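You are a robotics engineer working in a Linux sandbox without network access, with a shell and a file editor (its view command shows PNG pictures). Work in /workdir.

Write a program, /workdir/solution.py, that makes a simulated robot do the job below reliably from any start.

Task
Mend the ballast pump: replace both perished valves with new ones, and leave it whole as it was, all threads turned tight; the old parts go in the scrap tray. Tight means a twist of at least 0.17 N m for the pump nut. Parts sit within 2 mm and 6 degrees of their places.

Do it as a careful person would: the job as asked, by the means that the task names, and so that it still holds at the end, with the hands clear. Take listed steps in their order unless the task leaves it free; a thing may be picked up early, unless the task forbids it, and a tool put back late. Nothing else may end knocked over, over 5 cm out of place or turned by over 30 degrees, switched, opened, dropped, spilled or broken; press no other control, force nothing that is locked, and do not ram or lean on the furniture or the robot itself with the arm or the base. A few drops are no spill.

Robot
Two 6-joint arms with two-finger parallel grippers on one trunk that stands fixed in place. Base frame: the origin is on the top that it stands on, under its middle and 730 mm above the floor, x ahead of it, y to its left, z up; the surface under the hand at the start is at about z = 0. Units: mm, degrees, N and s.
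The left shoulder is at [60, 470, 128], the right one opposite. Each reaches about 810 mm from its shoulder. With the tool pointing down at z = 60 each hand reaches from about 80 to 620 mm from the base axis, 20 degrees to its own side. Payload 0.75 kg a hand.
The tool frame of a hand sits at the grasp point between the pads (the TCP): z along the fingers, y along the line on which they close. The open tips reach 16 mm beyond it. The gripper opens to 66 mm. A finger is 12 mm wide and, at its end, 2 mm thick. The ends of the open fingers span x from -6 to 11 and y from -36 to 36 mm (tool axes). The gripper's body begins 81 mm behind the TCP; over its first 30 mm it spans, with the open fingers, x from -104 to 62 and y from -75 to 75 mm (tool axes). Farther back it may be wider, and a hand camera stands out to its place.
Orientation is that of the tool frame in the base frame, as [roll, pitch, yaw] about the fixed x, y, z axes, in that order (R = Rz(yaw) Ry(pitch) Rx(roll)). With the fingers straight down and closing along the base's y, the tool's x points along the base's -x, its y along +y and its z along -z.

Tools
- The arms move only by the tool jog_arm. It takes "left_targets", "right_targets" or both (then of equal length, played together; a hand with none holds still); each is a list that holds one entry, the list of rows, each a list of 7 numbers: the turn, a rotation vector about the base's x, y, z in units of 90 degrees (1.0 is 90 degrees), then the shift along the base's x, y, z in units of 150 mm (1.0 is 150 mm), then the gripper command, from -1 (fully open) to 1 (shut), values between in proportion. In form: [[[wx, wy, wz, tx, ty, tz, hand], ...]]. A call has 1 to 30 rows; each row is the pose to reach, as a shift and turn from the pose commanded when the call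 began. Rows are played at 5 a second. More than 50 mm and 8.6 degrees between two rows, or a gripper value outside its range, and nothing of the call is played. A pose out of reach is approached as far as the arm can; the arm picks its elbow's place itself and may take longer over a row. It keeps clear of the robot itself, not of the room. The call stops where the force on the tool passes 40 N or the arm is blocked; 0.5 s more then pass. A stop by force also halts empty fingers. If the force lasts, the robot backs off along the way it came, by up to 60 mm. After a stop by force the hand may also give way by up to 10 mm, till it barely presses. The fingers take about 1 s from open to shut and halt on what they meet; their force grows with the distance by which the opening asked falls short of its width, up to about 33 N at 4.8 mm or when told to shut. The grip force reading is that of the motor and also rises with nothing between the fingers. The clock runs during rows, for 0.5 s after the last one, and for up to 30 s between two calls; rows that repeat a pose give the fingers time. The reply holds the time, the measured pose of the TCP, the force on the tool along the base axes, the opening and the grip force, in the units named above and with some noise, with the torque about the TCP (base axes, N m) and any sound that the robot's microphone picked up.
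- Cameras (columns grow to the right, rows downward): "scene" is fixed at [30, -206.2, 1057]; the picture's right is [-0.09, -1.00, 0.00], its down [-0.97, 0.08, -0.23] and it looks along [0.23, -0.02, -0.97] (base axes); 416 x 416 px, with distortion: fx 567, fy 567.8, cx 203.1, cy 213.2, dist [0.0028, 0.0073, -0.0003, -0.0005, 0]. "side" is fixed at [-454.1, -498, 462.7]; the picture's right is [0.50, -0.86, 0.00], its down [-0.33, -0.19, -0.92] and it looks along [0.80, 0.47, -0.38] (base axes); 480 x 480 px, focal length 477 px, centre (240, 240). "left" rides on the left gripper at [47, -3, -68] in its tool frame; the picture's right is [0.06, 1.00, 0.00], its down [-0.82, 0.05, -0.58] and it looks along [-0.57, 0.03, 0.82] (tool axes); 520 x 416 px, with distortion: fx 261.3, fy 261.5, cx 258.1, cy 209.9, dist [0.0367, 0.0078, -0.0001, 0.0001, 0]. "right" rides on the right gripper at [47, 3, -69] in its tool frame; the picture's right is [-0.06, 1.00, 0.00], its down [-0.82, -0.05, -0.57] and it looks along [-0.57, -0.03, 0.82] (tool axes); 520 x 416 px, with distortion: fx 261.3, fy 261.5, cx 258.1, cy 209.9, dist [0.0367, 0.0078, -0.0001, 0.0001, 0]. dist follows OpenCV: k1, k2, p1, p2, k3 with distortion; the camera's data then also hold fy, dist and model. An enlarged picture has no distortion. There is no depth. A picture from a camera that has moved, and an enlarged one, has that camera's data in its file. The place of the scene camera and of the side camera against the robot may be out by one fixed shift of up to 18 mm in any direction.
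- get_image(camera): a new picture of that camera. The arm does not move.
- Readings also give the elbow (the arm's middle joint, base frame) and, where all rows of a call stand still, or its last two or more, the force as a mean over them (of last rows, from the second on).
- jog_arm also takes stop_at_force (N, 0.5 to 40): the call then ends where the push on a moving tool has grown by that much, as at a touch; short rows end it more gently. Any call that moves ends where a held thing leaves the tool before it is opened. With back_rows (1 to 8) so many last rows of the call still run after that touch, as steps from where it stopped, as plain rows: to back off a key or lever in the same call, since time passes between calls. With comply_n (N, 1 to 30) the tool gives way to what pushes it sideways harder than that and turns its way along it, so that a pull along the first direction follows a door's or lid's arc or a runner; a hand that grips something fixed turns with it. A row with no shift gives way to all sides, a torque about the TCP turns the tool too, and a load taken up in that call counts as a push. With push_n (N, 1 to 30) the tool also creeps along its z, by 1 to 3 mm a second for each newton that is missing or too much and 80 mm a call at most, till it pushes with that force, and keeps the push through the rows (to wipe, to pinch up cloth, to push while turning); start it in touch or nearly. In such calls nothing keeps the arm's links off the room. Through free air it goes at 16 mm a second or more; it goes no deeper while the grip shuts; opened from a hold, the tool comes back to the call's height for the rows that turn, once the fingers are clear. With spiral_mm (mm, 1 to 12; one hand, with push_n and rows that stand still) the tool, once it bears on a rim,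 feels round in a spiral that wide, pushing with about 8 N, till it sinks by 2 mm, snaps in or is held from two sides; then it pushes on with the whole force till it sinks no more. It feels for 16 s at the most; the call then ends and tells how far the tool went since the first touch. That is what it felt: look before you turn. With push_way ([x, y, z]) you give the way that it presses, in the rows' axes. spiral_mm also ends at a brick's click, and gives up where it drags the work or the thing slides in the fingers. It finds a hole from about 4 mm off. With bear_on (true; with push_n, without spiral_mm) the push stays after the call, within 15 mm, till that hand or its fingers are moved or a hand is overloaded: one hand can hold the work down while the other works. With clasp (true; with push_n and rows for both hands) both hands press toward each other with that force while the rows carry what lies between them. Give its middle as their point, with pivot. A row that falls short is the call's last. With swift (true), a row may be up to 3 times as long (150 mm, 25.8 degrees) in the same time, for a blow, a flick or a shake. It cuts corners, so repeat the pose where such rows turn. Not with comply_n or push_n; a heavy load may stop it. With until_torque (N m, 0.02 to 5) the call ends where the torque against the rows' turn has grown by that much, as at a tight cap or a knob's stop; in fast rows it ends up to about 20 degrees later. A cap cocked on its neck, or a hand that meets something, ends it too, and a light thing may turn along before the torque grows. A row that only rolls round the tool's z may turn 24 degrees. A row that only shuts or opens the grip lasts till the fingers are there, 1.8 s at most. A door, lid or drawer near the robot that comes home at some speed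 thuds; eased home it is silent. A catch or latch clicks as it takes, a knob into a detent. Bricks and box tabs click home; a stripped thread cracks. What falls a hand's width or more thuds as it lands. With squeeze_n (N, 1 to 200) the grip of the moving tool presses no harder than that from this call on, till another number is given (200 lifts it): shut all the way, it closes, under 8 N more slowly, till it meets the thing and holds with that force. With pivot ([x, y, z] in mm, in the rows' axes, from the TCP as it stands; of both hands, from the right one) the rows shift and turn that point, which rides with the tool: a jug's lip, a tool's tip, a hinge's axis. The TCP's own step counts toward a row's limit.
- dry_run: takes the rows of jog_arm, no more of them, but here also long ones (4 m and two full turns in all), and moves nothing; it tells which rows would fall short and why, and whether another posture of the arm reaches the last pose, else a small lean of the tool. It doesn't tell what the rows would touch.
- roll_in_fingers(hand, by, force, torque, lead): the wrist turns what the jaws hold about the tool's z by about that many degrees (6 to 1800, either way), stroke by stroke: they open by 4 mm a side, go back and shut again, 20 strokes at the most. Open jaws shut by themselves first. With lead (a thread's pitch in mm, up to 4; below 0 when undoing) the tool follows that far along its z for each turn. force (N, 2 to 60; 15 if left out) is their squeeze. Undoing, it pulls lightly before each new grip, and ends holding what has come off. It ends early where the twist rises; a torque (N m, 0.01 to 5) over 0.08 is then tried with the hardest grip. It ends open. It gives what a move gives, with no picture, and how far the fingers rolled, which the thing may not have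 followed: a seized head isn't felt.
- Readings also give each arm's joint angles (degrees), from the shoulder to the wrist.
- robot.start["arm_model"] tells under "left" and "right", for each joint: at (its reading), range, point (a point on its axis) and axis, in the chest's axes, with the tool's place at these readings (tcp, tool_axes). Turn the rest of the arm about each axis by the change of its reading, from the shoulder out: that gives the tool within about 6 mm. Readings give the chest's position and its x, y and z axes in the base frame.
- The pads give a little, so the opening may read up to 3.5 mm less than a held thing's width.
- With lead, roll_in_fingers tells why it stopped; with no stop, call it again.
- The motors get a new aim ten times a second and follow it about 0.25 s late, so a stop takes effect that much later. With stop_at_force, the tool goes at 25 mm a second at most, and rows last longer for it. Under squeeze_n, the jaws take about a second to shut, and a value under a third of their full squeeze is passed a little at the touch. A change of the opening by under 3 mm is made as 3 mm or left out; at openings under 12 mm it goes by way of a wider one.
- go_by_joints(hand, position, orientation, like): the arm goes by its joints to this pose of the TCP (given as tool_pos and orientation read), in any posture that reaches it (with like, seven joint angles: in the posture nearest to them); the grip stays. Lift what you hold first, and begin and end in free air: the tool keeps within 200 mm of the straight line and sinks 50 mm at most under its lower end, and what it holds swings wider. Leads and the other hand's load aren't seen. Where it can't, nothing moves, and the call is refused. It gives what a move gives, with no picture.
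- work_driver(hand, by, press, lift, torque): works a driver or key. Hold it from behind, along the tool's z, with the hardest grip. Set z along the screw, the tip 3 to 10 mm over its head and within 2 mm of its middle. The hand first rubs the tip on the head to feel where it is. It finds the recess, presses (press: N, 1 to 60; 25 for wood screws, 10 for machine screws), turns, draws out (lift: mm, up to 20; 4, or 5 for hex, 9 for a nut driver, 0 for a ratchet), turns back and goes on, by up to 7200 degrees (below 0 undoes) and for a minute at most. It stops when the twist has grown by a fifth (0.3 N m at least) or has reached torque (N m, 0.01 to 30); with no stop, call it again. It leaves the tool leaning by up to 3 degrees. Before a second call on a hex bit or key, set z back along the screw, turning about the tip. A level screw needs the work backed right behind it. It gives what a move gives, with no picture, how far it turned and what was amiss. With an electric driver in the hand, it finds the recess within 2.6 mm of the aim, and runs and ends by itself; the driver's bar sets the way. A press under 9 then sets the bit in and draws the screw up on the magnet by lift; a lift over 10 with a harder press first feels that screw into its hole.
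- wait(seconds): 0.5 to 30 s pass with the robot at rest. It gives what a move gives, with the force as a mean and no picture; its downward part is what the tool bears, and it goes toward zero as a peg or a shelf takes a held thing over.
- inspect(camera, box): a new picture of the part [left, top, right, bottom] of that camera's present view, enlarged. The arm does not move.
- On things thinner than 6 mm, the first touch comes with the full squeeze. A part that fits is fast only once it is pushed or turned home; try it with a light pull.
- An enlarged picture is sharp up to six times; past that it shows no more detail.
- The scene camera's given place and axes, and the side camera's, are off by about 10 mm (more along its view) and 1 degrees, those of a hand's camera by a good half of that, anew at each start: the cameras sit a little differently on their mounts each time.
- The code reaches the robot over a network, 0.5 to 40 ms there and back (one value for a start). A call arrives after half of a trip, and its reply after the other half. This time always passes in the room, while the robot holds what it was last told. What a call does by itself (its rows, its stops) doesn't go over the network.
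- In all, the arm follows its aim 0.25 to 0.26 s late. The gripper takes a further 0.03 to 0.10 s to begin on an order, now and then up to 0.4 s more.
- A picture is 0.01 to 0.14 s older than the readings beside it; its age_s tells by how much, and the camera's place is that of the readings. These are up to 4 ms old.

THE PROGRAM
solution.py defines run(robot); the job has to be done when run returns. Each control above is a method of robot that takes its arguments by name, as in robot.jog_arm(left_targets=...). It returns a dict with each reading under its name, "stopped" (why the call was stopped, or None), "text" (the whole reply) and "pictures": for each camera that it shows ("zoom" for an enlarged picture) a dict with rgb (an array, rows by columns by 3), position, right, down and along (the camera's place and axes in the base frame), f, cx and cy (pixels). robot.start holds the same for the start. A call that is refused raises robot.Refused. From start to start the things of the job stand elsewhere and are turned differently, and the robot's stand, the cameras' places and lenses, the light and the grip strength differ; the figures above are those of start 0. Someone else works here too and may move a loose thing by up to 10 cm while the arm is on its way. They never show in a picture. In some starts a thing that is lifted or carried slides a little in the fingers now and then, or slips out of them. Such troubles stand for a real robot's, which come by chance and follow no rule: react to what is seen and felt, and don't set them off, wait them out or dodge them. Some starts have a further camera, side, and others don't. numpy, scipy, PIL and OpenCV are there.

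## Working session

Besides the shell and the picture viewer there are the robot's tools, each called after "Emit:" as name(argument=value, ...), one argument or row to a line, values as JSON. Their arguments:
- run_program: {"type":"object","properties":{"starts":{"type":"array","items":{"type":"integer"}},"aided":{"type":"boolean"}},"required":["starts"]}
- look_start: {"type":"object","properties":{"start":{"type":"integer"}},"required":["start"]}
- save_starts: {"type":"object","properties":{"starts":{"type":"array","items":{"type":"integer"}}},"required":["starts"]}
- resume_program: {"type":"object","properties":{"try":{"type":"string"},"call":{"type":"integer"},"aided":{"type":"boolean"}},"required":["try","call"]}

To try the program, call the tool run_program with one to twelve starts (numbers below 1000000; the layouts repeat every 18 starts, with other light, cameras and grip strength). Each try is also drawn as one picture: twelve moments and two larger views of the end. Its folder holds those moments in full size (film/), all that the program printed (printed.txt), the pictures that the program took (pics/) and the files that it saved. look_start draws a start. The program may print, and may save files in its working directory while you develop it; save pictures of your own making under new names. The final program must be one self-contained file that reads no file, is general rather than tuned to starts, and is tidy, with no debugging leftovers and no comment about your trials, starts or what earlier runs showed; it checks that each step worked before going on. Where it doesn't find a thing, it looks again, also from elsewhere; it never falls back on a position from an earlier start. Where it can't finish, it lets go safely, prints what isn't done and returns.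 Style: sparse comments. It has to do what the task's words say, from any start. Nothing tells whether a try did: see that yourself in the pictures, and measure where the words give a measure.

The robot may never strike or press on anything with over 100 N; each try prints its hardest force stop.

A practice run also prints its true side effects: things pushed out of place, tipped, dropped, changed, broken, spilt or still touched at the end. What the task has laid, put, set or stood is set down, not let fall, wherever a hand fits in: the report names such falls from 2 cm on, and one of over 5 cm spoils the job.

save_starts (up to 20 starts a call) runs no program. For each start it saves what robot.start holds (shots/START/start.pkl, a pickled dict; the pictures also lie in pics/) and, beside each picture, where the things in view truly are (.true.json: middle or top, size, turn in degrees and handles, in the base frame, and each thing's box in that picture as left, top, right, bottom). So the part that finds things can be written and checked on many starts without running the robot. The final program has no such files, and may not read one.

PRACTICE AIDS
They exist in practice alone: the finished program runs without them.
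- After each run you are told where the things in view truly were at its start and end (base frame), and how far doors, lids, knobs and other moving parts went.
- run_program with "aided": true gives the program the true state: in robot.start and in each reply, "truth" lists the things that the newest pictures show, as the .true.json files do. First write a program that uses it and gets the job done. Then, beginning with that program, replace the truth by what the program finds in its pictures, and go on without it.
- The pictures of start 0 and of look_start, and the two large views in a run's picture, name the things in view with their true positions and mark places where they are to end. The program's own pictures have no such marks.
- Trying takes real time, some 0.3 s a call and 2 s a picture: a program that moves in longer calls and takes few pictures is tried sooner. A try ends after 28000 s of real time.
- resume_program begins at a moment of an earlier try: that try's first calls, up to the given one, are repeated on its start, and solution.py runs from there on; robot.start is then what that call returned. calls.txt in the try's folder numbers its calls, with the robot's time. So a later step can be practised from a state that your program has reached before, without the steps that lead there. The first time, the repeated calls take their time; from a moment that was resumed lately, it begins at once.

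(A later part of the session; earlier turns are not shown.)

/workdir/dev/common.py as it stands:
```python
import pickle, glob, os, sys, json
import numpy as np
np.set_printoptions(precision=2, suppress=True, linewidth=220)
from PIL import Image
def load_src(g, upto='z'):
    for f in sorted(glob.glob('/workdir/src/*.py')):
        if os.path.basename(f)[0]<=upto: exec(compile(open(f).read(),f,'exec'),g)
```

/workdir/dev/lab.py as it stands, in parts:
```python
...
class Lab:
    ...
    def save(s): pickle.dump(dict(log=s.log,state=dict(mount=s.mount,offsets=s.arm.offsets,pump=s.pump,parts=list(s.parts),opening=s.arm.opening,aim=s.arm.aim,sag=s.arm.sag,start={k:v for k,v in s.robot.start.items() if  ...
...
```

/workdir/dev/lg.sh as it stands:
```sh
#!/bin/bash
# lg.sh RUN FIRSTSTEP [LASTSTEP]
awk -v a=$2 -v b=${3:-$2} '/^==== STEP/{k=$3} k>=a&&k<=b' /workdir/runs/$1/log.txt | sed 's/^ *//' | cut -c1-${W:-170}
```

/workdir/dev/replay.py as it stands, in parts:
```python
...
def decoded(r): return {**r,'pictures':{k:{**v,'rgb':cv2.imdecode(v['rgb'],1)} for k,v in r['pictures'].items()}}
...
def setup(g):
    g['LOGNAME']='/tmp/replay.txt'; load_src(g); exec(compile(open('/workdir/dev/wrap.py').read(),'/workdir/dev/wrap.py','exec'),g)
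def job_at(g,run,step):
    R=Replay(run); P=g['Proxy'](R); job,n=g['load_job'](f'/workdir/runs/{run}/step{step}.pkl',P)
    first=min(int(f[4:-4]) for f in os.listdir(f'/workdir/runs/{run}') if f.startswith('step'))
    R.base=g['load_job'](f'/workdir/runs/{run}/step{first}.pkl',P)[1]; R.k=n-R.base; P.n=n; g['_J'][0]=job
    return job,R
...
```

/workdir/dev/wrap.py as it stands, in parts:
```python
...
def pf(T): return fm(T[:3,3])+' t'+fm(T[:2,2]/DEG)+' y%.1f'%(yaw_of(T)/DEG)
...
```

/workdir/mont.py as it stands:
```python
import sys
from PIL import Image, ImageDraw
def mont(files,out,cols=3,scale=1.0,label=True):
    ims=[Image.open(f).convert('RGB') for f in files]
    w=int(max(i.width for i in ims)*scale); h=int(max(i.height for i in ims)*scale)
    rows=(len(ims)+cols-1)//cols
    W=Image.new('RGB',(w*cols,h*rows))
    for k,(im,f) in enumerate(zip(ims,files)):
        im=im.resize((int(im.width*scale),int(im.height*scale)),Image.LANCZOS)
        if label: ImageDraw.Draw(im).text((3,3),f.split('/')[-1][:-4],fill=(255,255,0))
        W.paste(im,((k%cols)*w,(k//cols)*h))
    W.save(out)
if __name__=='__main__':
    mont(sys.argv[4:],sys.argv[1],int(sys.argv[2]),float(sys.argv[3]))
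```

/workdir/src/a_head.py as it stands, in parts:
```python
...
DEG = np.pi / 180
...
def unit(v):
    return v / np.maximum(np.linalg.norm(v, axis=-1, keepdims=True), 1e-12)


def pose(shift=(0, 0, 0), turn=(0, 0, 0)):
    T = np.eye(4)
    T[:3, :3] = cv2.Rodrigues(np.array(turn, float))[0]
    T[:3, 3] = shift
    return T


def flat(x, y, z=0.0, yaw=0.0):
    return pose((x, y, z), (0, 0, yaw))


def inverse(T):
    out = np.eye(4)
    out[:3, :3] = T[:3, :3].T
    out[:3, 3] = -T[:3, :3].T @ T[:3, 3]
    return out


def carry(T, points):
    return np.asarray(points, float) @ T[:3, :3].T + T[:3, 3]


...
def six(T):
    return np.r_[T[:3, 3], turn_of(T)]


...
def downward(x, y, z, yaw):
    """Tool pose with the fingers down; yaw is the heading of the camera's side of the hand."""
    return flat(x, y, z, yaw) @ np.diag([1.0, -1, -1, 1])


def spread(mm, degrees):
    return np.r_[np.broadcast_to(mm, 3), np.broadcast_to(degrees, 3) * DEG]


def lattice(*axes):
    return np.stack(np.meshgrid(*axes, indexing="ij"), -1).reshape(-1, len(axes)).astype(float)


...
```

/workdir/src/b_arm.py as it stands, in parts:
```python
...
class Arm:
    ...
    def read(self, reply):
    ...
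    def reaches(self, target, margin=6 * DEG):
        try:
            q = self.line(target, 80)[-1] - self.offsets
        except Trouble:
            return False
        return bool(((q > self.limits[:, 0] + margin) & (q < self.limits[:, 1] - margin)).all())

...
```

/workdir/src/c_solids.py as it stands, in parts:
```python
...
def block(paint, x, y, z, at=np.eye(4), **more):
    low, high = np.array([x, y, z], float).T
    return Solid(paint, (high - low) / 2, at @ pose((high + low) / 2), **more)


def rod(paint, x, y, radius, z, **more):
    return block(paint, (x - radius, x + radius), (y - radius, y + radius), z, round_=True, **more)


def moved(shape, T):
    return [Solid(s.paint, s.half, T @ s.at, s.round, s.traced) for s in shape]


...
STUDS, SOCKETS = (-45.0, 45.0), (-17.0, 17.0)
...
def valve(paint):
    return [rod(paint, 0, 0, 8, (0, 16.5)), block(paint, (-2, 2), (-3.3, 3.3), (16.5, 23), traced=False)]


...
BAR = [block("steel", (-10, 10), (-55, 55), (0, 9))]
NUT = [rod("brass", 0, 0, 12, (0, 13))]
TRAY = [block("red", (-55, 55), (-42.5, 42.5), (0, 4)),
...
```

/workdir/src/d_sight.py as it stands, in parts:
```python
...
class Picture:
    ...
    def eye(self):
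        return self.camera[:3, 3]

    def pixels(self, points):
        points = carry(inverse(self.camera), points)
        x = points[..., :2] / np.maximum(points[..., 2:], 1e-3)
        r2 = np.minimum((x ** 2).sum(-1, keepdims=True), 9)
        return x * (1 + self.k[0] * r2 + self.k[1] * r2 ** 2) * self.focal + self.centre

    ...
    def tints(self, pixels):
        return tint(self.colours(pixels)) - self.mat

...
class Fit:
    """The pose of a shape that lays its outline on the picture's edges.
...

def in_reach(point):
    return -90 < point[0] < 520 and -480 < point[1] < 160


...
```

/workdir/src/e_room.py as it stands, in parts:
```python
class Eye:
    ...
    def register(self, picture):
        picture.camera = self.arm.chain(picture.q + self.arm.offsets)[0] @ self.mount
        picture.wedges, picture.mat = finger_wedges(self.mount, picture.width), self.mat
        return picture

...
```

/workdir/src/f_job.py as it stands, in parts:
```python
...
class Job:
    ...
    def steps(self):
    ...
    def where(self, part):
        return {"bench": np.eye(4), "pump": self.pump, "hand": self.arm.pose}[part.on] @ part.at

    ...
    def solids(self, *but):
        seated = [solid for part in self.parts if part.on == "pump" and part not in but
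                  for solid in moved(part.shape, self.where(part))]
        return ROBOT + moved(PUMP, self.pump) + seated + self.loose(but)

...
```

```bash
cd /workdir && dev/lg.sh 015_start9 15 | sed -n 41,75p; for r in 015_start9 015_start12 015_start14 015_start0; do echo == $r; grep -B1 "= check_hold" runs/$r/log.txt | grep -v "^--" | sed 's/^ *//; s/cpu ...//; s/ at \[.*$//' | paste - - | cut -c1-150; done; grep -h "plan_spot.*pump\|spot_is" runs/015_start0/log.txt | tail -3
```

```text
#608 884.8s [4.5 -44.5 147.8] t[-5.9 -2.8] y24.9 j6 -155.9/-156.2 F [-0.7 2.1 3.3] M [-0.12 0.12 -0.07] w 23.0 32.7  
#609 886.0s [4.9 -43.3 133.7] t[-5.5 -2.8] y25.1 j6 -155.9/-156.3 F [0.7 0.7 3.3] M [-0.11 0.16 0.04] w 23.0 32.5  
> check_hold nut
fit #610 brass share 1.00 n 35 d [-0.3 -0.0 0.6 0.0 0.6 -0.0] at [267.0 -188.1 122.4] t[-4.8 -2.5] y26.2
= check_hold nut hand [-3.2 -0.4 23.0] t[-6.8 0.1] y30.1  cpu 0.0 [([87.0, -257.0, 7.0], 99.0, 0), ([272.0, -194.0, 121.0], -104.0, 6)]
#611 887.2s [6.0 -43.2 128.2] t[-6.1 -2.8] y25.2 j6 -156.6/-156.7 F [-0.3 1.0 3.2] M [-0.17 0.08 -0.01] w 23.2 33.1  
#612 888.4s [5.9 -43.2 126.6] t[-6.2 -2.9] y25.2 j6 -156.6/-156.2 F [0.1 -1.1 1.4] M [-0.01 0.02 0.00] w 23.2 32.7  
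#613 889.5s [5.1 -42.4 127.3] t[-5.9 -3.1] y25.2 j6 -156.2/-155.9 F [0.6 -0.1 -4.7] M [0.12 -0.13 0.00] w 23.2 33.2  
#614 890.7s [5.2 -42.1 128.3] t[-6.2 -2.7] y24.9 j6 -156.2/-156.2 F [-0.4 0.4 -5.2] M [0.13 -0.12 -0.01] w 23.2 32.6  
#615 891.8s [6.2 -42.7 126.3] t[-6.1 -3.1] y25.0 j6 -156.2/-156.3 F [-1.3 -1.3 1.1] M [0.10 -0.07 -0.03] w 23.2 32.8  
#616 893.0s [6.0 -42.7 128.5] t[-5.9 -2.8] y25.0 j6 -156.2/-156.3 F [3.6 2.4 -1.6] M [0.10 -0.14 0.00] w 23.2 33.1  
#617 894.1s [5.9 -42.9 127.4] t[-6.0 -2.9] y25.0 j6 -156.2/-156.4 F [-0.3 -0.1 2.7] M [-0.04 0.05 -0.01] w 23.2 32.8  
#618 895.3s [4.5 -42.9 126.5] t[-6.4 -2.9] y25.0 j6 -156.3/-156.5 F [1.3 1.7 2.5] M [0.01 0.00 0.01] w 23.2 33.2  
#619 896.4s [4.6 -43.9 126.8] t[-6.5 -3.2] y25.1 j6 -156.3/-156.5 F [-4.1 -6.3 -2.8] M [0.17 -0.07 -0.01] w 23.2 33.0  
#620 897.6s [5.4 -43.1 127.2] t[-5.9 -3.1] y25.1 j6 -156.1/-156.3 F [0.2 -0.6 -4.2] M [-0.02 0.07 -0.05] w 23.2 33.4  
> lower
#621 898.8s [6.9 -42.6 123.7] t[-5.7 -2.7] y25.1 j6 -156.3/-156.7 F [0.4 0.7 3.2] M [-0.17 0.09 0.01] w 23.2 32.4  
#622 899.9s [6.4 -41.9 120.9] t[-5.8 -2.6] y25.4 j6 -156.7/-156.7 F [1.2 -0.1 6.9] M [-0.15 0.07 0.04] w 23.2 32.6  
#623 901.1s [6.8 -41.5 120.5] t[-5.7 -2.4] y25.5 j6 -156.8/-156.6 F [3.6 1.2 14.0] M [-0.22 0.23 -0.02] w 23.2 33.2  
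#624 907.8s [9.6 -43.8 117.7] t[-5.1 -2.8] y-131.6 j6 0.4/0.2 F [3.8 0.2 2.1] M [0.15 -0.03 -0.03] w 23.0 33.0 {'until_torque': 0.12} 
#625 915.4s [10.7 -47.1 117.1] t[-5.4 -3.3] y69.0 j6 159.5/159.8 F [2.8 -6.7 3.1] M [-0.03 -0.16 0.10] w 23.0 32.8 {'until_torque': 0.12} 
stroke 0 None [([87.0, -257.0, 7.0], 99.0, 0), ([279.0, -199.0, 105.0], -56.0, 11)]
#627 916.8s [7.3 -43.8 116.7] t[-5.8 -2.8] y69.1 j6 159.6/159.8 F [1.6 -0.4 2.5] M [-0.18 0.04 0.01] w 35.4 0.8  
#628 920.5s [5.5 -42.6 115.4] t[-6.1 -2.8] y28.2 j6 -159.5/-159.8 F [-2.3 -2.7 0.1] M [0.03 -0.10 -0.03] w 35.0 0.1  
#629 921.7s [0.8 -43.8 117.6] t[0.1 0.7] y28.4 j6 -157.0/-156.7 F [4.2 6.3 1.0] M [-0.12 0.12 -0.05] w 35.0 0.0  
#630 922.9s [-0.0 -45.7 113.4] t[0.1 -0.3] y28.1 j6 -156.1/-156.1 F [0.6 1.0 2.7] M [0.00 0.04 -0.03] w 35.0 0.1  
#631 924.0s [-1.0 -44.9 114.2] t[-0.0 -0.1] y28.0 j6 -156.1/-156.6 F [-0.5 1.2 -3.7] M [0.05 -0.05 0.01] w 35.0 0.1  
#632 925.2s [-0.5 -45.3 114.8] t[0.0 -0.0] y28.1 j6 -156.3/-156.9 F [-0.4 1.2 -4.8] M [0.08 -0.11 0.01] w 35.0 0.1  
> close_on nut
#633 926.7s [0.7 -45.3 116.2] t[0.4 0.2] y28.2 j6 -156.3/-156.9 F [3.6 3.6 0.1] M [-0.13 0.14 0.04] w 5.4 32.7  
#634 928.3s [0.8 -45.1 116.5] t[0.5 0.2] y28.2 j6 -156.3/-156.9 F [1.8 1.0 -2.9] M [-0.02 0.04 -0.01] w 35.5 0.0  
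TROUBLE in close_on the fingers missed the nut
TROUBLE in mount the fingers missed the nut
TROUBLE in transfer the fingers missed the nut
Traceback (most recent call last):
== 015_start9
fit #101 brass share 0.92 n 34 d [-2.8 -0.2 3.9 0.0 3.8 0.0]	= check_hold nut hand [-2.3 -0.2 23.7] t[-3.8 0.0] y31.8   [([270.0, -105.0, 96.0], -90.0
fit #105 brass share 0.92 n 34 d [-0.6 0.1 -0.6 -0.0 4.3 -0.0]	= check_hold nut hand [-1.9 -0.1 23.3] t[-8.1 -0.0] y32.0   [([270.0, -105.0, 96.0], -9
fit #183 brass share 1.00 n 37 d [-2.2 -0.3 4.3 0.0 7.0 0.0]	= check_hold nut hand [-1.7 -0.3 22.9] t[-7.0 0.0] y39.4   [([272.0, -105.0, 132.0], -100
fit #187 brass share 0.94 n 33 d [-0.1 0.3 -1.0 -0.0 3.0 -0.0]	= check_hold nut hand [-1.3 0.0 22.0] t[-9.9 -0.0] y39.6   [([87.0, -263.0, 53.0], 99.0
fit #215 steel share 0.87 n 60 d [-1.5 -0.1 1.1 -0.0 0.4 0.2]	= check_hold clamp bar hand [1.2 -0.1 19.1] t[-0.4 -0.0] y-89.8   [([270.0, -150.0, 115.
fit #219 steel share 1.00 n 66 d [1.3 -0.1 0.3 -0.0 -1.5 -0.2]	= check_hold clamp bar hand [2.3 -0.2 19.3] t[1.2 -0.1] y-90.1   [([330.0, -22.0, 54.0]
fit #251 white share 0.90 n 96 d [0.2 -0.1 0.4 -0.2 0.1 0.2]	= check_hold pump head hand [3.7 -0.1 21.8] t[-0.1 -0.2] y-89.8   [([261.0, -151.0, 128.0
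fit #255 white share 0.91 n 97 d [-0.0 0.0 -0.2 0.0 -0.1 -0.0]	= check_hold pump head hand [3.7 -0.0 21.6] t[0.0 -0.2] y-89.8   [([177.0, -290.0, 56.0
fit #286 green share 0.82 n 128 d [0.0 -0.0 -0.1 -0.1 -0.2 0.1]	= check_hold valve plate hand [3.6 -0.0 19.3] t[0.2 -0.1] y-89.9   [([270.0, -150.0, 1
fit #290 green share 0.79 n 122 d [0.2 -0.0 -0.2 -0.1 -0.0 0.0]	= check_hold valve plate hand [3.8 -0.0 19.1] t[0.2 -0.2] y-89.9   [([289.0, -348.0, 4
fit #317 brown share 0.95 n 19 d [0.3 -0.1 0.4 -0.0 -0.9 0.0]	= check_hold perished valve hand [3.5 -0.1 24.8] t[0.9 -0.0] y-90.0   [([270.0, -133.0, 
fit #323 brown share 1.00 n 20 d [-0.2 0.0 1.0 0.0 -3.9 0.0]	= check_hold perished valve hand [2.3 -0.1 25.8] t[4.8 -0.0] y-90.0   [([118.0, -177.0, 6
fit #352 brown share 0.90 n 19 d [-0.4 -0.0 0.9 0.0 -1.3 -0.0]	= check_hold perished valve hand [2.8 -0.1 25.3] t[1.3 0.0] y-89.5   [([270.0, -132.0, 
fit #358 brown share 0.94 n 17 d [-0.2 -0.1 0.9 0.1 -3.5 0.0]	= check_hold perished valve hand [1.7 -0.2 26.2] t[4.8 0.1] y-89.5   [([112.0, -137.0, 6
fit #387 orange share 1.00 n 20 d [-0.5 -0.2 2.4 0.1 -3.3 0.0]	= check_hold new valve hand [1.6 -0.2 25.9] t[3.3 0.1] y15.1   [([192.0, -11.0, 12.0], 
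fit #392 orange share 1.00 n 22 d [1.0 0.2 -2.0 -0.1 3.0 -0.0]	= check_hold new valve hand [3.4 0.1 24.0] t[0.3 -0.0] y15.1   [([192.0, -11.0, 12.0], 
fit #438 orange share 1.00 n 20 d [-0.1 -0.1 2.5 0.1 -4.5 0.0]	= check_hold new valve hand [1.2 -0.1 26.0] t[4.5 0.1] y-119.9   [([191.0, -13.0, 19.0]
fit #445 orange share 1.00 n 19 d [0.2 0.1 -1.2 0.0 3.9 0.0]	= check_hold new valve hand [2.5 -0.0 24.9] t[0.6 0.1] y-120.0   [([270.0, -132.0, 69.0],
fit #480 green share 0.69 n 108 d [0.6 -0.1 -0.4 -0.0 -0.1 0.1]	= check_hold valve plate hand [3.2 -0.1 19.9] t[0.1 -0.0] y-89.9   [([292.0, -346.0, 1
fit #486 green share 0.83 n 128 d [0.3 0.0 0.2 -0.1 -0.3 -0.0]	= check_hold valve plate hand [3.5 -0.0 20.0] t[0.4 -0.1] y-90.0   [([270.0, -150.0, 11
fit #526 white share 0.96 n 102 d [0.4 0.0 0.4 -0.0 -0.7 -0.0]	= check_hold pump head hand [3.8 0.0 19.7] t[0.7 -0.0] y-90.0   [([178.0, -287.0, 22.0]
fit #531 white share 0.86 n 90 d [0.1 -0.0 0.3 -0.1 0.2 0.0]	= check_hold pump head hand [3.9 0.0 20.0] t[0.5 -0.1] y-90.0   [([262.0, -150.0, 124.0],
fit #562 steel share 1.00 n 67 d [-1.0 -0.0 0.7 -0.0 -0.1 0.1]	= check_hold clamp bar hand [2.0 -0.0 18.8] t[0.1 -0.0] y-89.9   [([331.0, -22.0, 10.0]
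fit #567 steel share 0.90 n 63 d [-1.6 -0.1 1.0 -0.0 0.6 0.0]	= check_hold clamp bar hand [0.5 -0.1 19.8] t[-0.5 -0.0] y-89.9   [([271.0, -150.0, 117.
fit #605 brass share 1.00 n 37 d [-2.7 -0.4 3.3 0.0 6.2 0.0]	= check_hold nut hand [-3.1 -0.4 22.4] t[-6.2 0.0] y30.1   [([87.0, -257.0, 7.0], 99.0, 0
fit #610 brass share 1.00 n 35 d [-0.3 -0.0 0.6 0.0 0.6 -0.0]	= check_hold nut hand [-3.2 -0.4 23.0] t[-6.8 0.1] y30.1   [([87.0, -257.0, 7.0], 99.0, 
== 015_start12
fit #93 brass share 0.95 n 35 d [-2.7 -0.4 2.7 0.0 6.3 -0.0]	= check_hold nut hand [-1.4 -0.4 23.2] t[-6.3 0.0] y33.2   [([320.0, -55.0, 96.0], -90.0,
fit #97 brass share 0.95 n 36 d [-0.2 0.0 -0.6 0.0 3.5 -0.0]	= check_hold nut hand [-0.9 -0.4 22.7] t[-9.7 0.1] y33.5   [([320.0, -55.0, 96.0], -90.0,
fit #176 brass share 0.97 n 34 d [-2.1 -0.4 3.2 0.0 7.1 0.0]	= check_hold nut hand [-2.1 -0.4 22.2] t[-7.1 0.0] y40.1   [([319.0, -54.0, 129.0], -158.
fit #180 brass share 1.00 n 33 d [-0.4 0.0 -0.4 0.0 3.0 -0.0]	= check_hold nut hand [-1.9 -0.4 21.9] t[-10.1 0.0] y40.3   [([146.0, -203.0, 52.0], 42.
fit #206 steel share 0.89 n 56 d [-0.1 -0.1 0.8 -0.0 -0.5 0.0]	= check_hold clamp bar hand [2.8 -0.1 19.1] t[0.5 -0.0] y-90.0   [([320.0, -100.0, 111.
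fit #210 steel share 1.00 n 62 d [0.5 0.0 0.2 -0.0 -0.7 0.1]	= check_hold clamp bar hand [3.2 -0.1 19.3] t[1.1 -0.0] y-89.9   [([424.0, -211.0, 52.0],
fit #243 white share 0.99 n 95 d [-0.1 -0.1 0.0 -0.1 -0.0 -0.3]	= check_hold pump head hand [3.2 -0.1 21.2] t[0.0 -0.1] y-90.3   [([311.0, -100.0, 124
fit #247 white share 1.00 n 95 d [0.2 -0.1 0.0 -0.1 -0.0 -0.0]	= check_hold pump head hand [3.4 -0.1 21.2] t[0.0 -0.3] y-90.3   [([236.0, -242.0, 55.0
fit #278 green share 0.75 n 109 d [0.2 -0.1 0.4 -0.1 -0.2 -0.2]	= check_hold valve plate hand [4.1 -0.0 18.6] t[0.2 -0.1] y-90.2   [([320.0, -100.0, 1
fit #282 green share 0.70 n 103 d [0.1 0.0 -0.1 -0.1 0.0 -0.0]	= check_hold valve plate hand [4.2 -0.0 18.5] t[0.1 -0.2] y-90.2   [([124.0, -79.0, 54.
fit #307 brown share 0.88 n 21 d [0.1 -0.1 0.2 0.1 -3.4 -0.0]	= check_hold perished valve hand [3.4 -0.1 25.2] t[3.4 0.1] y-89.9   [([320.0, -83.0, 50
fit #313 brown share 1.00 n 24 d [-0.2 0.0 -0.1 0.1 0.2 0.0]	= check_hold perished valve hand [3.2 -0.1 25.1] t[3.2 0.2] y-89.9   [([357.0, -301.0, 62
fit #337 brown share 0.96 n 23 d [0.4 -0.0 -0.1 0.1 -3.7 0.0]	= check_hold perished valve hand [2.8 -0.0 25.1] t[3.7 0.1] y-90.0   [([320.0, -83.0, 65
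fit #343 brown share 1.00 n 17 d [0.2 -0.1 -0.2 0.0 -1.5 0.0]	= check_hold perished valve hand [2.6 -0.1 24.9] t[5.2 0.1] y-90.0   [([339.0, -337.0, 6
fit #367 orange share 1.00 n 23 d [-0.3 -0.2 1.5 0.2 -2.8 -0.0]	= check_hold new valve hand [2.8 -0.2 25.9] t[2.8 0.2] y-120.0   [([190.0, -140.0, 12.
fit #372 orange share 0.96 n 22 d [-0.2 0.1 -0.1 -0.0 2.4 0.0]	= check_hold new valve hand [3.2 -0.1 25.9] t[0.4 0.2] y-120.1   [([190.0, -140.0, 12.0
fit #409 orange share 1.00 n 23 d [-0.9 -0.2 1.3 0.1 -1.7 0.0]	= check_hold new valve hand [1.9 -0.2 26.4] t[1.7 0.1] y-120.0   [([191.0, -139.0, 22.0
fit #415 orange share 1.00 n 23 d [-0.0 0.2 -0.5 -0.0 2.3 -0.0]	= check_hold new valve hand [2.5 -0.0 25.9] t[-0.7 0.1] y-120.0   [([320.0, -84.0, 69.
fit #453 green share 0.77 n 113 d [-0.1 -0.0 0.4 0.0 0.2 0.1]	= check_hold valve plate hand [3.7 -0.0 18.5] t[-0.2 0.0] y-89.9   [([125.0, -79.0, 15.0
fit #458 green share 0.79 n 116 d [0.1 0.0 0.1 0.0 -0.2 0.0]	= check_hold valve plate hand [3.8 -0.0 18.6] t[0.1 0.1] y-89.9   [([320.0, -100.0, 121.0
fit #495 white share 0.99 n 94 d [0.2 -0.0 0.6 0.1 -0.4 0.1]	= check_hold pump head hand [3.5 -0.0 20.6] t[0.4 0.1] y-89.9   [([243.0, -235.0, 20.0], 
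fit #500 white share 0.99 n 92 d [-0.0 -0.0 0.1 0.1 -0.0 0.0]	= check_hold pump head hand [3.4 -0.0 20.7] t[0.5 0.2] y-89.9   [([311.0, -100.0, 124.0]
fit #533 steel share 1.00 n 61 d [-0.1 -0.0 -0.2 -0.0 0.2 0.1]	= check_hold clamp bar hand [3.6 -0.0 17.9] t[-0.2 -0.0] y-89.9   [([423.0, -212.0, 10.
fit #538 steel share 0.98 n 50 d [-0.5 -0.1 -0.6 -0.0 1.2 -0.2]	= check_hold clamp bar hand [3.2 -0.2 17.3] t[-1.4 -0.0] y-90.1   [([319.0, -101.0, 11
== 015_start14
fit #100 brass share 1.00 n 30 d [-3.8 0.0 3.7 -0.0 2.4 0.0]	= check_hold nut hand [-2.5 0.0 23.9] t[-2.4 -0.0] y41.3   [([220.0, -55.0, 96.0], -90.0,
fit #104 brass share 1.00 n 31 d [-0.6 -0.1 -0.2 0.0 5.7 0.0]	= check_hold nut hand [-1.9 -0.0 23.9] t[-8.0 0.0] y41.5   [([220.0, -55.0, 96.0], -90.0
fit #179 brass share 1.00 n 31 d [-3.0 -0.0 3.9 -0.0 5.9 -0.0]	= check_hold nut hand [-1.9 -0.0 22.9] t[-5.9 -0.0] y46.9   [([220.0, -54.0, 129.0], -9
fit #183 brass share 1.00 n 32 d [-0.5 -0.1 0.2 0.0 1.9 0.0]	= check_hold nut hand [-2.0 -0.1 23.2] t[-7.8 0.0] y47.0   [([147.0, -258.0, 51.0], 161.0
== 015_start0
fit #90 brass share 0.89 n 32 d [-2.4 -0.2 2.9 0.0 6.6 -0.0]	= check_hold nut hand [-0.9 -0.2 21.8] t[-6.6 0.0] y38.8   [([270.0, -55.0, 96.0], -90.0,
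fit #94 brass share 0.97 n 35 d [-0.1 -0.0 0.2 0.0 0.6 0.0]	= check_hold nut hand [-0.8 -0.2 21.9] t[-7.2 0.0] y38.8   [([270.0, -55.0, 96.0], -90.0, 
      = plan_spot nut pump [0.0 45.0 90.0] t[0.0 0.0] y0.0  cpu 1.0 
  > spot_is_bare nut
    = spot_is_bare nut pump [0.0 -45.0 90.0] t[0.0 0.0] y0.0 True cpu 0.2 
```

```bash
cd /workdir && python3 dev/replay.py 015_start9 15 >/dev/null 2>&1; ls /tmp/fits; python3 - <<'E'
from PIL import Image
import glob
fs=sorted(glob.glob('/tmp/fits/*.png'))[:4]
for k,f in enumerate(fs): Image.open(f).crop((380,120,700,460)).resize((480,510),Image.LANCZOS).save(f'/tmp/n{k}.png')
E
ls runs/015_start9/pics/*zoom*png runs/015_start12/pics/*zoom*png; python3 mont.py /tmp/o.png 4 0.9 /tmp/n?.png runs/015_start9/pics/*zoom*png runs/015_start12/pics/*zoom*png; grep "^valves" runs/015_start{9,12}/log.txt;  dev/lg.sh 015_start0 1 | grep -A12 "> plan_parking"; python3 - <<'E'
import sys; sys.path.insert(0,'/workdir/dev')
from replay import *
g=globals(); setup(g); job,R=job_at(g,'015_start0',2)
for p in job.parts:
    if p.spot is not None: print(p.name,pf(p.spot))
print(job.arm.limits/DEG, pf(job.arm.pose))
E
```

```text
0594_001.png
0598_002.png
0605_003.png
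0610_004.png
runs/015_start12/pics/434_zoom.png
runs/015_start12/pics/437_zoom.png
runs/015_start12/pics/482_zoom.png
runs/015_start12/pics/486_zoom.png
runs/015_start9/pics/464_zoom.png
runs/015_start9/pics/468_zoom.png
runs/015_start9/pics/508_zoom.png
runs/015_start9/pics/511_zoom.png
runs/015_start9/log.txt:valves [([192.0, -11.0, 12.0], -16.0, 0), ([270.0, -166.0, 50.0], 35.0, 0)]
runs/015_start9/log.txt:valves [([270.0, -133.0, 50.0], 14.0, 0), ([270.0, -166.0, 50.0], 35.0, 0)]
runs/015_start12/log.txt:valves [([190.0, -140.0, 12.0], -37.0, 0), ([320.0, -117.0, 50.0], -146.0, 0)]
runs/015_start12/log.txt:valves [([320.0, -83.0, 50.0], -3.0, 0), ([320.0, -117.0, 50.0], -146.0, 0)]
> plan_parking
> plan_spot pump head
= plan_spot pump head pump [0.0 0.0 59.0] t[0.0 0.0] y0.0  cpu 0.9 
> plan_spot valve plate
= plan_spot valve plate pump [0.0 0.0 45.0] t[0.0 0.0] y0.0  cpu 0.9 
> plan_spot clamp bar
= plan_spot clamp bar pump [0.0 0.0 81.0] t[0.0 0.0] y0.0  cpu 1.0 
> plan_spot nut
= plan_spot nut pump [0.0 -45.0 90.0] t[0.0 0.0] y0.0  cpu 1.0 
> plan_spot nut
= plan_spot nut pump [0.0 45.0 90.0] t[0.0 0.0] y0.0  cpu 1.0 
#26 40.6s [-92.8 103.6 169.0] t[0.2 -0.5] y-120.5 j6 18.0/18.2 F [-2.5 -10.7 -3.6] M [0.16 -0.14 0.03] w 66.0 0.1  
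> spot_is_bare nut
valve plate [420.0 -136.0 0.0] t[0.0 0.0] y-30.0
pump head [168.0 -172.0 0.0] t[0.0 0.0] y30.0
clamp bar [312.0 -244.0 0.0] t[0.0 0.0] y-60.0
nut [180.0 8.0 0.0] t[0.0 0.0] y-30.0
nut [360.0 20.0 0.0] t[0.0 0.0] y30.0
[[-175.  175.]
 [-104.   70.]
 [   2.  178.]
 [-175.  175.]
 [-105.  126.]
 [-175.  175.]] [177.8 4.5 41.8] t[3.2 5.7] y-120.4
```

View /tmp/o.png

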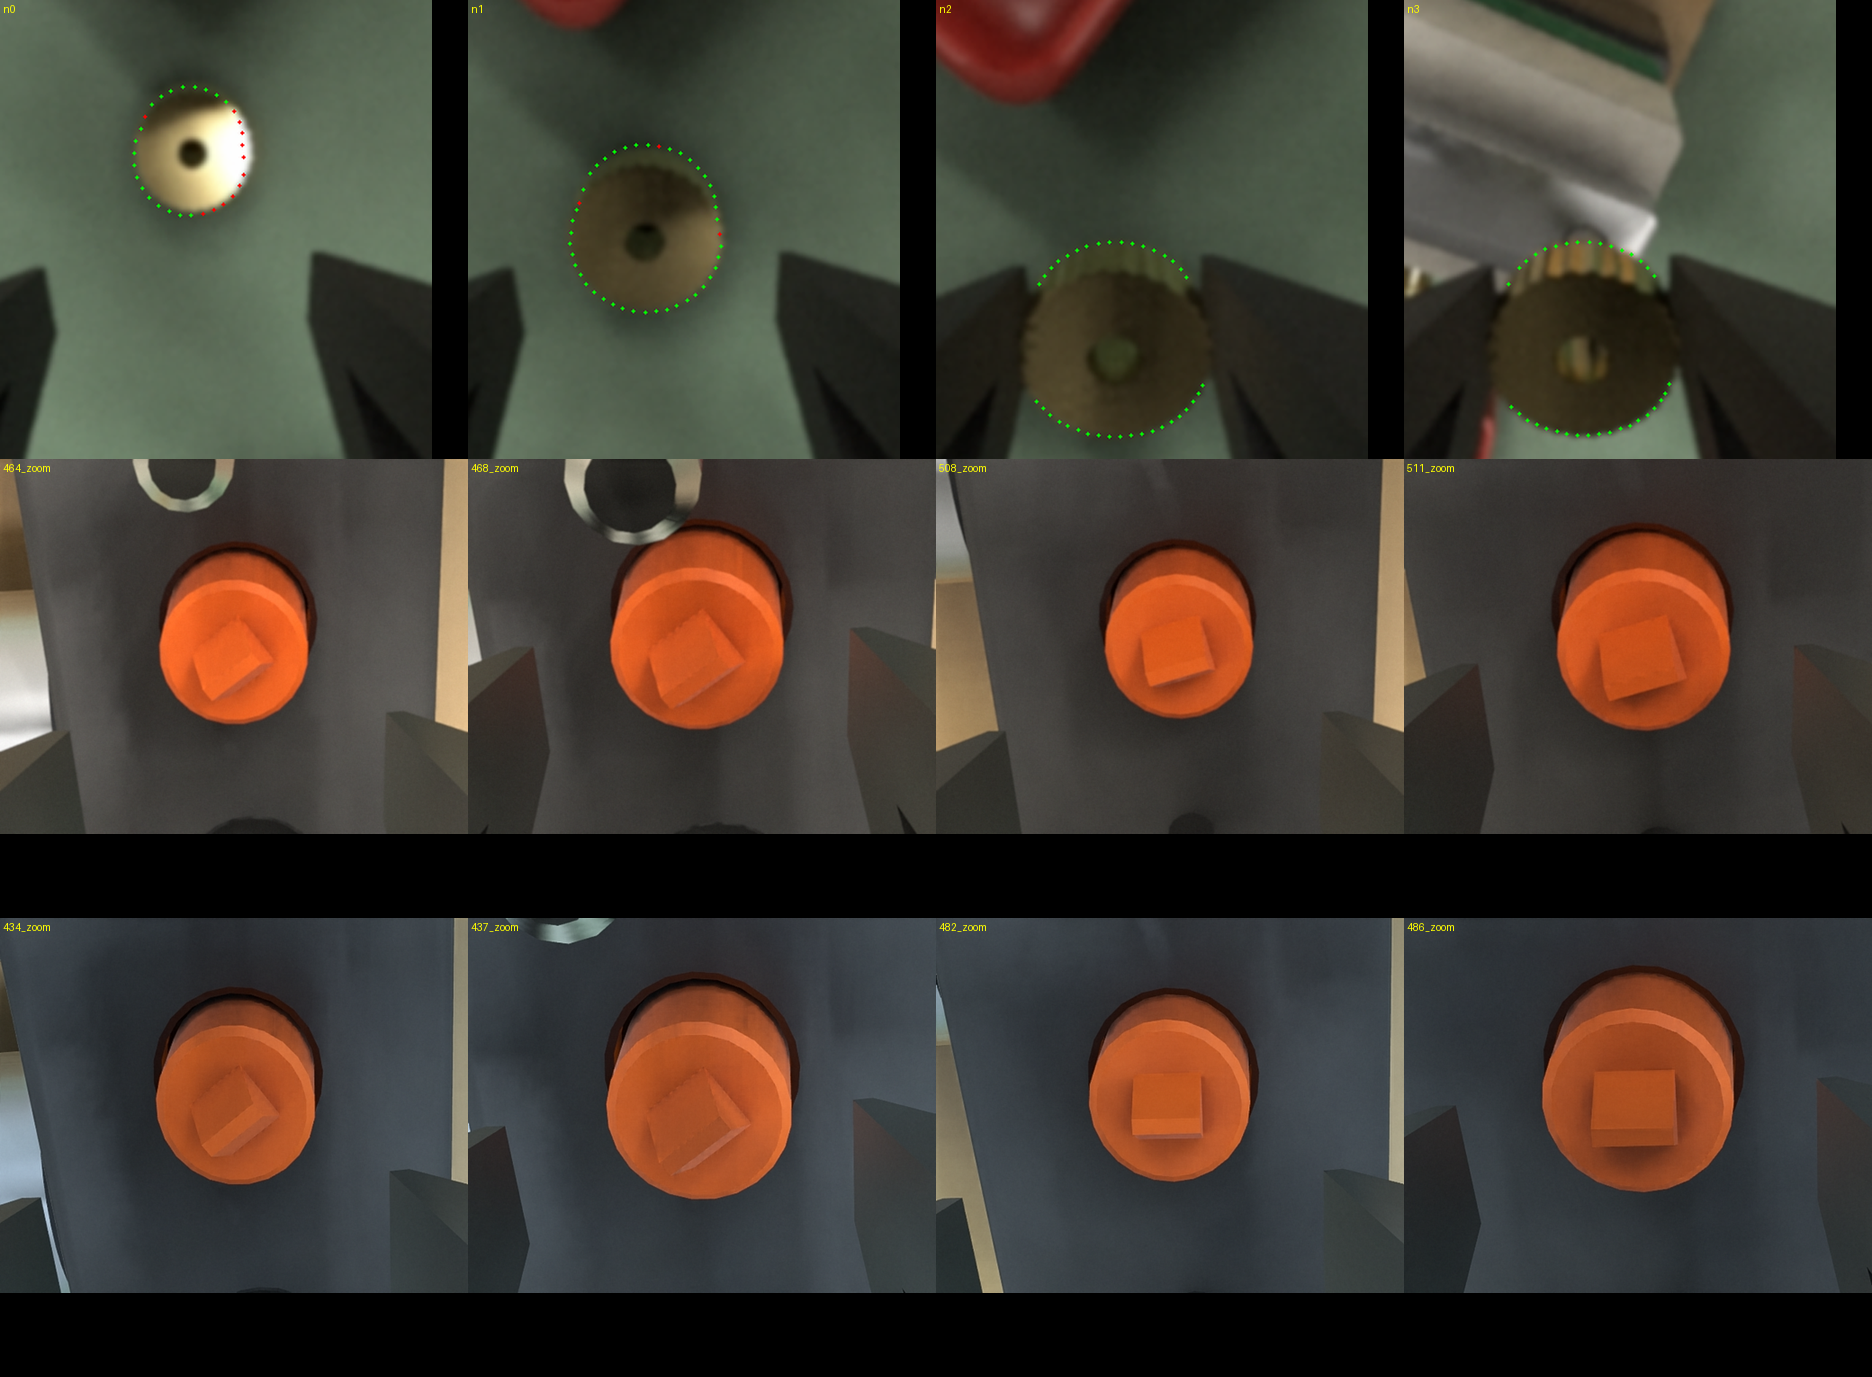

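```bash
cd /workdir && cat > dev/collect.py <<'E'
"""Collect Fit calls from replays: (run, call, picture, shape, guess, slack, others, reach, caller)"""
import sys; sys.path.insert(0,'/workdir/dev')
from replay import *
import inspect
def collect(g,runs,steps=None):
    out=[]; orig=g['Fit'].__init__
    def spy(s,picture,shape,guess,slack,others=(),reach=8):
        orig(s,picture,shape,guess,slack,others,reach)
        out.append(dict(run=cur[0],step=cur[2],call=cur[1].k+cur[1].base,picture=picture,shape=shape,guess=guess,slack=slack,others=list(others),reach=reach,caller=inspect.stack()[1].function,fit=s,tool=g['_J'][0].arm.pose,pump=g['_J'][0].pump,truth=g['_J'][0].robot.truth))
    g['Fit'].__init__=spy
    for run in runs:
        for step in sorted(int(f[4:-4]) for f in os.listdir(f'/workdir/runs/{run}') if f.startswith('step')):
            if step==0 or (steps and step not in steps): continue
            job,R=job_at(g,run,step); cur=(run,R,step)
            try:
                for k,(text,fn,args) in enumerate(job.steps()):
                    if k==step: fn(*args)
            except (Done,g['Trouble']): pass
    g['Fit'].__init__=orig
    return out
E
cat > /tmp/t.py <<'E'
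import sys; sys.path.insert(0,'/workdir/dev')
from collect import *
g=globals(); setup(g)
job,R=job_at(g,'015_start0',2); a=job.arm
for z in (20,60,100,130,155,180,220,250,280):
    ok=[r for r in range(100,700,5) if a.reaches(downward(60+r*.5,-470+r*.866,z,np.pi))]; print(z,ok[0],ok[-1],end=' | ')
print()
F=collect(g,['015_start0','015_start9','015_start12','015_start14'],[1,2,6,7,8,10,15])
# nuts on the pump, and on the bench
for r,h in ((12,13),(11.7,13),(11.5,13),(11.7,12.5),(11.5,12.5),(11.7,12),(11.5,12)):
    sh=[rod('brass',0,0,r,(0,h))]; A=[];B=[]
    for f in F:
        if f['caller']=='see_pump' and f['step'] in(1,2):
            G=f['fit'].pose@flat(0,STUDS[f['step']-1],90); o=[s for s in moved(f['shape'],f['fit'].pose) if not(s.paint=='brass' and s.half[0]>10)]
            x=Fit(f['picture'],sh,G,spread((4,4,4),.3),o,6); d=inverse(f['tool'])[:3,:3]@(x.pose-G)[:3,3]; A.append(d)
        if f['caller']=='check_hold' and f['shape'][0].paint=='brass':
            s=f['shape'][0]; base=f['guess']@s.at@flat(0,0,-6.5); G=flat(*base[:3,3])
            x=Fit(f['picture'],sh,G,spread((4,4,4),.3),f['others'],8); B.append((inverse(f['tool'])@x.pose)[:3,3])
    print(r,h,'pump',np.mean(A,0),np.std(A,0),'hand',np.median(B,0),np.std(B,0))
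for r,h in ((8,16.5),(7.8,16.5),(8,16),(7.8,16),(8,15.5),(7.9,15.5)):
    A=[];B=[]
    for f in F:
        p=f['shape'][0].paint
        if p in('orange','brown'):
            sh=[rod(p,0,0,r,(0,h))]
            if f['caller']=='measure':
                G=flat(*f['fit'].pose[:2,3]); x=Fit(f['picture'],sh,G,spread((4,4,4),.3),f['others'],6); A.append(inverse(f['tool'])[:3,:3]@(x.pose-G)[:3,3])
            else:
                base=f['guess']@f['shape'][0].at@flat(0,0,-8.25); x=Fit(f['picture'],sh,flat(*base[:3,3]),spread((4,4,4),.3),f['others'],8); B.append((inverse(f['tool'])@x.pose)[:3,3])
    print(r,h,'bench',np.mean(A,0),np.std(A,0),'hand',np.median(B,0),np.std(B,0))
E
python3 /tmp/t.py
```

```text
20 100 595 | 60 100 590 | 100 100 580 | 130 100 570 | 155 100 560 | 180 100 550 | 220 100 530 | 250 100 510 | 280 100 485 | 
12 13 pump [-0.91 -0.24  1.18] [0.74 0.14 1.19] hand [-2.37 -0.27 22.98] [0.69 0.17 0.72]
11.7 13 pump [ 0.16 -0.16 -1.23] [0.52 0.07 0.95] hand [-1.45 -0.16 21.41] [0.63 0.14 0.63]
11.5 13 pump [ 0.85 -0.1  -2.83] [0.49 0.08 0.95] hand [-0.76 -0.09 20.37] [0.61 0.13 0.57]
11.7 12.5 pump [ 0.32 -0.14 -2.01] [0.47 0.05 0.91] hand [-1.03 -0.09 20.4 ] [0.63 0.13 0.6 ]
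11.5 12.5 pump [ 1.02 -0.09 -3.61] [0.4  0.06 0.83] hand [-0.31 -0.03 19.29] [0.61 0.13 0.55]
11.7 12 pump [ 0.52 -0.14 -2.83] [0.34 0.04 0.69] hand [-0.65 -0.03 19.43] [0.65 0.12 0.58]
11.5 12 pump [ 1.24 -0.06 -4.48] [0.32 0.06 0.69] hand [ 0.19  0.02 18.29] [0.65 0.12 0.53]
8 16.5 bench [-0.99 -0.16  3.38] [0.27 0.07 0.62] hand [ 2.56 -0.18 26.48] [0.95 0.17 1.96]
7.8 16.5 bench [-0.21 -0.02  0.75] [0.24 0.04 0.69] hand [ 3.28 -0.05 25.06] [0.93 0.16 1.94]
8 16 bench [-0.81 -0.14  2.48] [0.27 0.05 0.64] hand [ 2.83 -0.12 25.58] [0.93 0.16 1.87]
7.8 16 bench [-0.03  0.01 -0.17] [0.22 0.04 0.69] hand [ 3.54  0.01 24.04] [0.93 0.16 1.94]
8 15.5 bench [-0.64 -0.11  1.6 ] [0.25 0.06 0.65] hand [ 3.2  -0.02 24.52] [0.92 0.16 1.89]
7.9 15.5 bench [-0.26 -0.04  0.3 ] [0.23 0.03 0.65] hand [ 3.51  0.03 23.91] [0.9  0.16 1.82]
```

```bash
cd /workdir && for r in 0 9 12 14; do dev/lg.sh 015_start$r 1 2 | grep -B3 "> let_go" | grep "^#" | cut -c1-110; done; python3 - <<'E'
s=open('/tmp/t.py').read()
s=s[:s.index("for r,h in ((8,16.5)")].replace("for r,h in ((12,13),(11.7,13),(11.5,13),(11.7,12.5),(11.5,12.5),(11.7,12),(11.5,12)):","for r,l,h in ((12,0,12),(12,1,12),(12,.5,12.5),(11.9,.5,12.5),(11.9,1,13),(11.8,1,13),(12,2,13),(11.8,.5,12.5)):").replace("r,(0,h))]","r,(l,h))]").replace("print(r,h,","print(r,l,h,").replace("np.std(B,0))","np.std(B,0),np.array(B)[1::2,2])")
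open('/tmp/t2.py','w').write(s)
E
python3 /tmp/t2.py | tail -8
```

```text
#98 176.4s [-93.9 101.6 26.4] t[3.6 6.1] y-121.0 j6 20.6/19.8 F [-0.1 1.3 3.1] M [-0.18 0.01 0.00] w 23.4 32.9
#99 177.5s [-93.2 101.8 23.9] t[3.6 6.5] y-121.0 j6 20.5/19.8 F [-0.5 1.6 1.8] M [-0.18 -0.01 -0.03] w 23.4 32
#100 178.6s [-93.4 100.9 20.8] t[3.6 6.3] y-121.0 j6 20.5/19.8 F [0.8 1.8 8.4] M [-0.17 0.11 -0.04] w 23.4 33.
#111 195.5s [-107.0 77.8 23.0] t[4.2 6.7] y-121.1 j6 19.2/19.0 F [0.7 0.9 2.9] M [-0.18 0.06 -0.02] w 23.4 33.
#112 196.6s [-107.7 77.4 21.1] t[4.2 6.7] y-121.2 j6 19.4/18.9 F [0.7 2.3 1.4] M [-0.12 0.06 -0.04] w 23.4 33.
#113 197.8s [-107.5 77.5 19.8] t[4.2 6.7] y-121.2 j6 19.5/19.0 F [0.7 1.5 5.9] M [-0.19 0.09 -0.02] w 23.4 32.
#192 347.0s [-184.5 -112.6 22.5] t[5.6 8.4] y-121.3 j6 35.4/33.8 F [1.4 0.1 3.1] M [-0.18 -0.02 -0.03] w 23.4 
#193 348.2s [-184.6 -110.7 21.8] t[5.4 8.8] y-121.3 j6 35.1/34.0 F [0.0 -1.2 2.3] M [-0.15 -0.04 -0.03] w 23.4
#194 349.3s [-184.7 -111.7 20.3] t[5.2 8.7] y-121.2 j6 34.5/34.1 F [-1.5 4.5 13.9] M [-0.20 0.04 -0.02] w 23.4
#104 188.6s [-89.6 114.2 26.6] t[4.9 8.8] y-120.3 j6 14.8/14.6 F [-0.8 -1.9 1.9] M [-0.21 0.10 0.00] w 23.4 32
#105 190.0s [-89.6 114.8 25.6] t[5.0 9.1] y-120.3 j6 14.8/14.6 F [0.6 2.1 2.2] M [-0.21 0.05 0.00] w 23.4 32.9
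#106 191.3s [-89.7 114.3 22.4] t[4.9 8.8] y-120.3 j6 14.8/14.6 F [-1.3 0.3 1.9] M [-0.24 0.07 -0.04] w 23.4 33
#186 342.3s [-174.1 -101.8 22.0] t[4.9 9.2] y-120.0 j6 19.7/19.9 F [0.1 -2.6 2.8] M [-0.22 0.05 -0.03] w 23.0 
#187 343.4s [-174.0 -101.1 21.3] t[4.9 9.3] y-120.0 j6 19.8/20.0 F [-0.8 -1.3 3.4] M [-0.21 0.06 -0.01] w 23.0
#188 344.6s [-174.0 -100.9 21.0] t[5.0 9.5] y-119.9 j6 19.7/20.0 F [0.0 1.8 14.9] M [-0.27 0.11 -0.03] w 23.0 
#110 191.0s [89.8 -105.4 23.3] t[3.5 6.8] y-119.0 j6 -20.0/-20.4 F [-0.7 -0.6 1.9] M [-0.09 0.11 -0.03] w 22.9
#111 192.2s [89.9 -105.2 20.9] t[3.6 6.9] y-119.0 j6 -20.1/-20.4 F [1.6 0.6 2.0] M [-0.14 0.18 0.01] w 22.9 32
#112 193.3s [90.5 -104.4 20.5] t[3.8 7.1] y-118.9 j6 -20.1/-20.4 F [-0.3 -0.3 10.2] M [-0.20 0.12 0.06] w 22.9
#189 339.1s [-72.1 -158.1 25.9] t[-4.1 6.3] y-58.6 j6 -69.2/-69.8 F [-1.0 -0.9 2.9] M [-0.18 0.12 0.05] w 23.3
#190 340.4s [-71.4 -158.8 23.9] t[-4.1 6.4] y-58.8 j6 -69.5/-70.0 F [-0.7 0.2 2.2] M [-0.02 0.08 0.00] w 23.3 
#191 341.8s [-71.4 -158.3 21.4] t[-4.1 6.3] y-59.0 j6 -69.2/-70.1 F [0.1 -2.1 4.3] M [-0.16 0.09 0.06] w 23.3 
12 0 12 pump [-0.51 -0.25 -0.45] [0.43 0.07 0.76] hand [-1.63 -0.16 21.05] [0.68 0.14 0.67] [19.86 21.41 20.22 20.98 20.95 20.23 22.39 21.22]
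12 1 12 pump [-0.25 -0.21 -0.87] [0.31 0.05 0.57] hand [-0.76 -0.07 19.98] [0.71 0.12 0.65] [18.8  20.38 19.13 19.85 20.03 19.29 21.08 19.94]
12 0.5 12.5 pump [-0.5  -0.24  0.02] [0.46 0.06 0.79] hand [-1.6  -0.15 21.52] [0.69 0.14 0.68] [20.37 21.94 20.71 21.41 21.41 20.7  22.92 21.73]
11.9 0.5 12.5 pump [-0.14 -0.2  -0.79] [0.37 0.05 0.68] hand [-1.31 -0.12 21.02] [0.68 0.13 0.64] [19.89 21.39 20.17 20.94 20.92 20.21 22.33 21.16]
11.9 1 13 pump [-0.12 -0.2  -0.34] [0.37 0.06 0.67] hand [-1.28 -0.11 21.48] [0.69 0.13 0.65] [20.37 21.89 20.71 21.41 21.41 20.72 22.83 21.68]
11.8 1 13 pump [ 0.21 -0.16 -1.1 ] [0.36 0.04 0.7 ] hand [-0.97 -0.07 20.99] [0.68 0.13 0.62] [19.89 21.35 20.14 20.85 20.91 20.2  22.23 21.12]
12 2 13 pump [-0.24 -0.22  0.1 ] [0.33 0.05 0.59] hand [-0.74 -0.08 20.97] [0.74 0.12 0.65] [19.79 21.39 20.13 20.87 21.01 20.28 22.07 20.92]
11.8 0.5 12.5 pump [ 0.12 -0.15 -1.47] [0.46 0.05 0.86] hand [-0.99 -0.07 20.47] [0.67 0.13 0.62] [19.37 20.84 19.6  20.38 20.42 19.7  21.74 20.65]
```

```bash
cd /workdir && python3 - <<'E'
s=open('src/c_solids.py').read()
s=s.replace('''return [rod(paint, 0, 0, 8, (0, 16.5)), block(paint, (-2, 2), (-3.3, 3.3), (16.5, 23), traced=False)]''','''return [rod(paint, 0, 0, 7.9, (0, 15.6)), block(paint, (-2, 2), (-3.2, 3.2), (15.6, 23), traced=False)]''')
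s=s.replace('NUT = [rod("brass", 0, 0, 12, (0, 13))]','NUT = [rod("brass", 0, 0, 12, (1.2, 12.2))]')
open('src/c_solids.py','w').write(s)
s=open('src/d_sight.py').read()
s=s.replace('''def in_reach(point):''','''def ridge_turn(picture, T):
    """How far the duckbill of the valve at T is turned from the y axis, in an enlarged picture."""
    wedge = np.array([(x * half, y * 3.2, z) for half, z in ((3.2, 16.5), (0.65, 23))
                      for x, y in ((1, 1), (-1, 1), (-1, -1), (1, -1))])
    edges = np.array([pair for k in range(4) for pair in ((k, (k + 1) % 4), (k + 4, (k + 1) % 4 + 4), (k, k + 4))])
    scale = picture.focal[0] / np.linalg.norm(picture.eye - T[:3, 3])
    shifts = lattice(*[np.linspace(-0.5, 0.5, 9) * scale] * 2)
    turns, scores = np.arange(-90, 90, 1.5) * DEG, []
    for turn in turns:
        start, end = picture.pixels(carry(T @ flat(0, 0, 0, turn), wedge))[edges.T]
        at = start[:, None] + np.linspace(0.1, 0.9, 12)[:, None] * (end - start)[:, None]
        at = (at[:, :, None] + shifts).reshape(len(edges), -1, 2)
        side = 2 * unit(end - start)[:, None, ::-1] * (1, -1)
        step = (picture.tints(at + side) - picture.tints(at - side))[..., 0].reshape(len(edges), 12, -1)
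        scores.append((np.linalg.norm(end - start, axis=1) @ np.sqrt(abs(step.mean(1)))).max())
    return turns[np.argmax(scores)]


def in_reach(point):''')
open('src/d_sight.py','w').write(s)
E
cat > /tmp/t.py <<'E'
import sys; sys.path.insert(0,'/workdir/dev')
from replay import *
g=globals(); setup(g)
for run in ('015_start9','015_start12'):
  for step,k in ((9,0),(11,1)):
    job,R=job_at(g,run,step); part=job.new[k]
    while R.C[R.k+1][0]=='jog_arm' or R.C[R.k+1][0]=='get_image' or R.C[R.k+1][0]=='inspect':
        R.k+=1; name,kw,r=R.C[R.k]
        if name=='jog_arm': job.arm.read(r)
        if name=='inspect':
            p=Picture(decoded(r)['pictures']['zoom']); p.q,p.width=job.arm.q,job.arm.width; job.eye.register(p)
            f=Fit(p,part.shape,job.where(part),spread((1,1,.5),.3),job.solids(part),20)
            t=time.time(); a=ridge_turn(p,f.pose)/DEG
            tr=[x['yaw'] for x in r['truth'] if x['name']=='new valve' and abs(x['centre'][1]-job.where(part)[1,3])<12 and x['centre'][2]>40]
            print(run,step,'share %.2f'%f.share,six(inverse(job.where(part))@f.pose)[:3],'turn',a,'truth',[(y+180)%180-90 for y in tr],'%.2fs'%(time.time()-t))
            g['_n']=g.get('_n',0)+1
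            if g['_n']%2==0: break
E
python3 /tmp/t.py
```

```text
015_start9 9 share 0.88 [0.2  0.23 0.77] turn -57.0 truth [-55.0] 0.08sTraceback (most recent call last):
  File "/tmp/t.py", line 16, in <module>
    g['_n']=g.get('_n',0)+1
            ~~~~~~~~~~~~~^~
TypeError: can only concatenate str (not "int") to str
```

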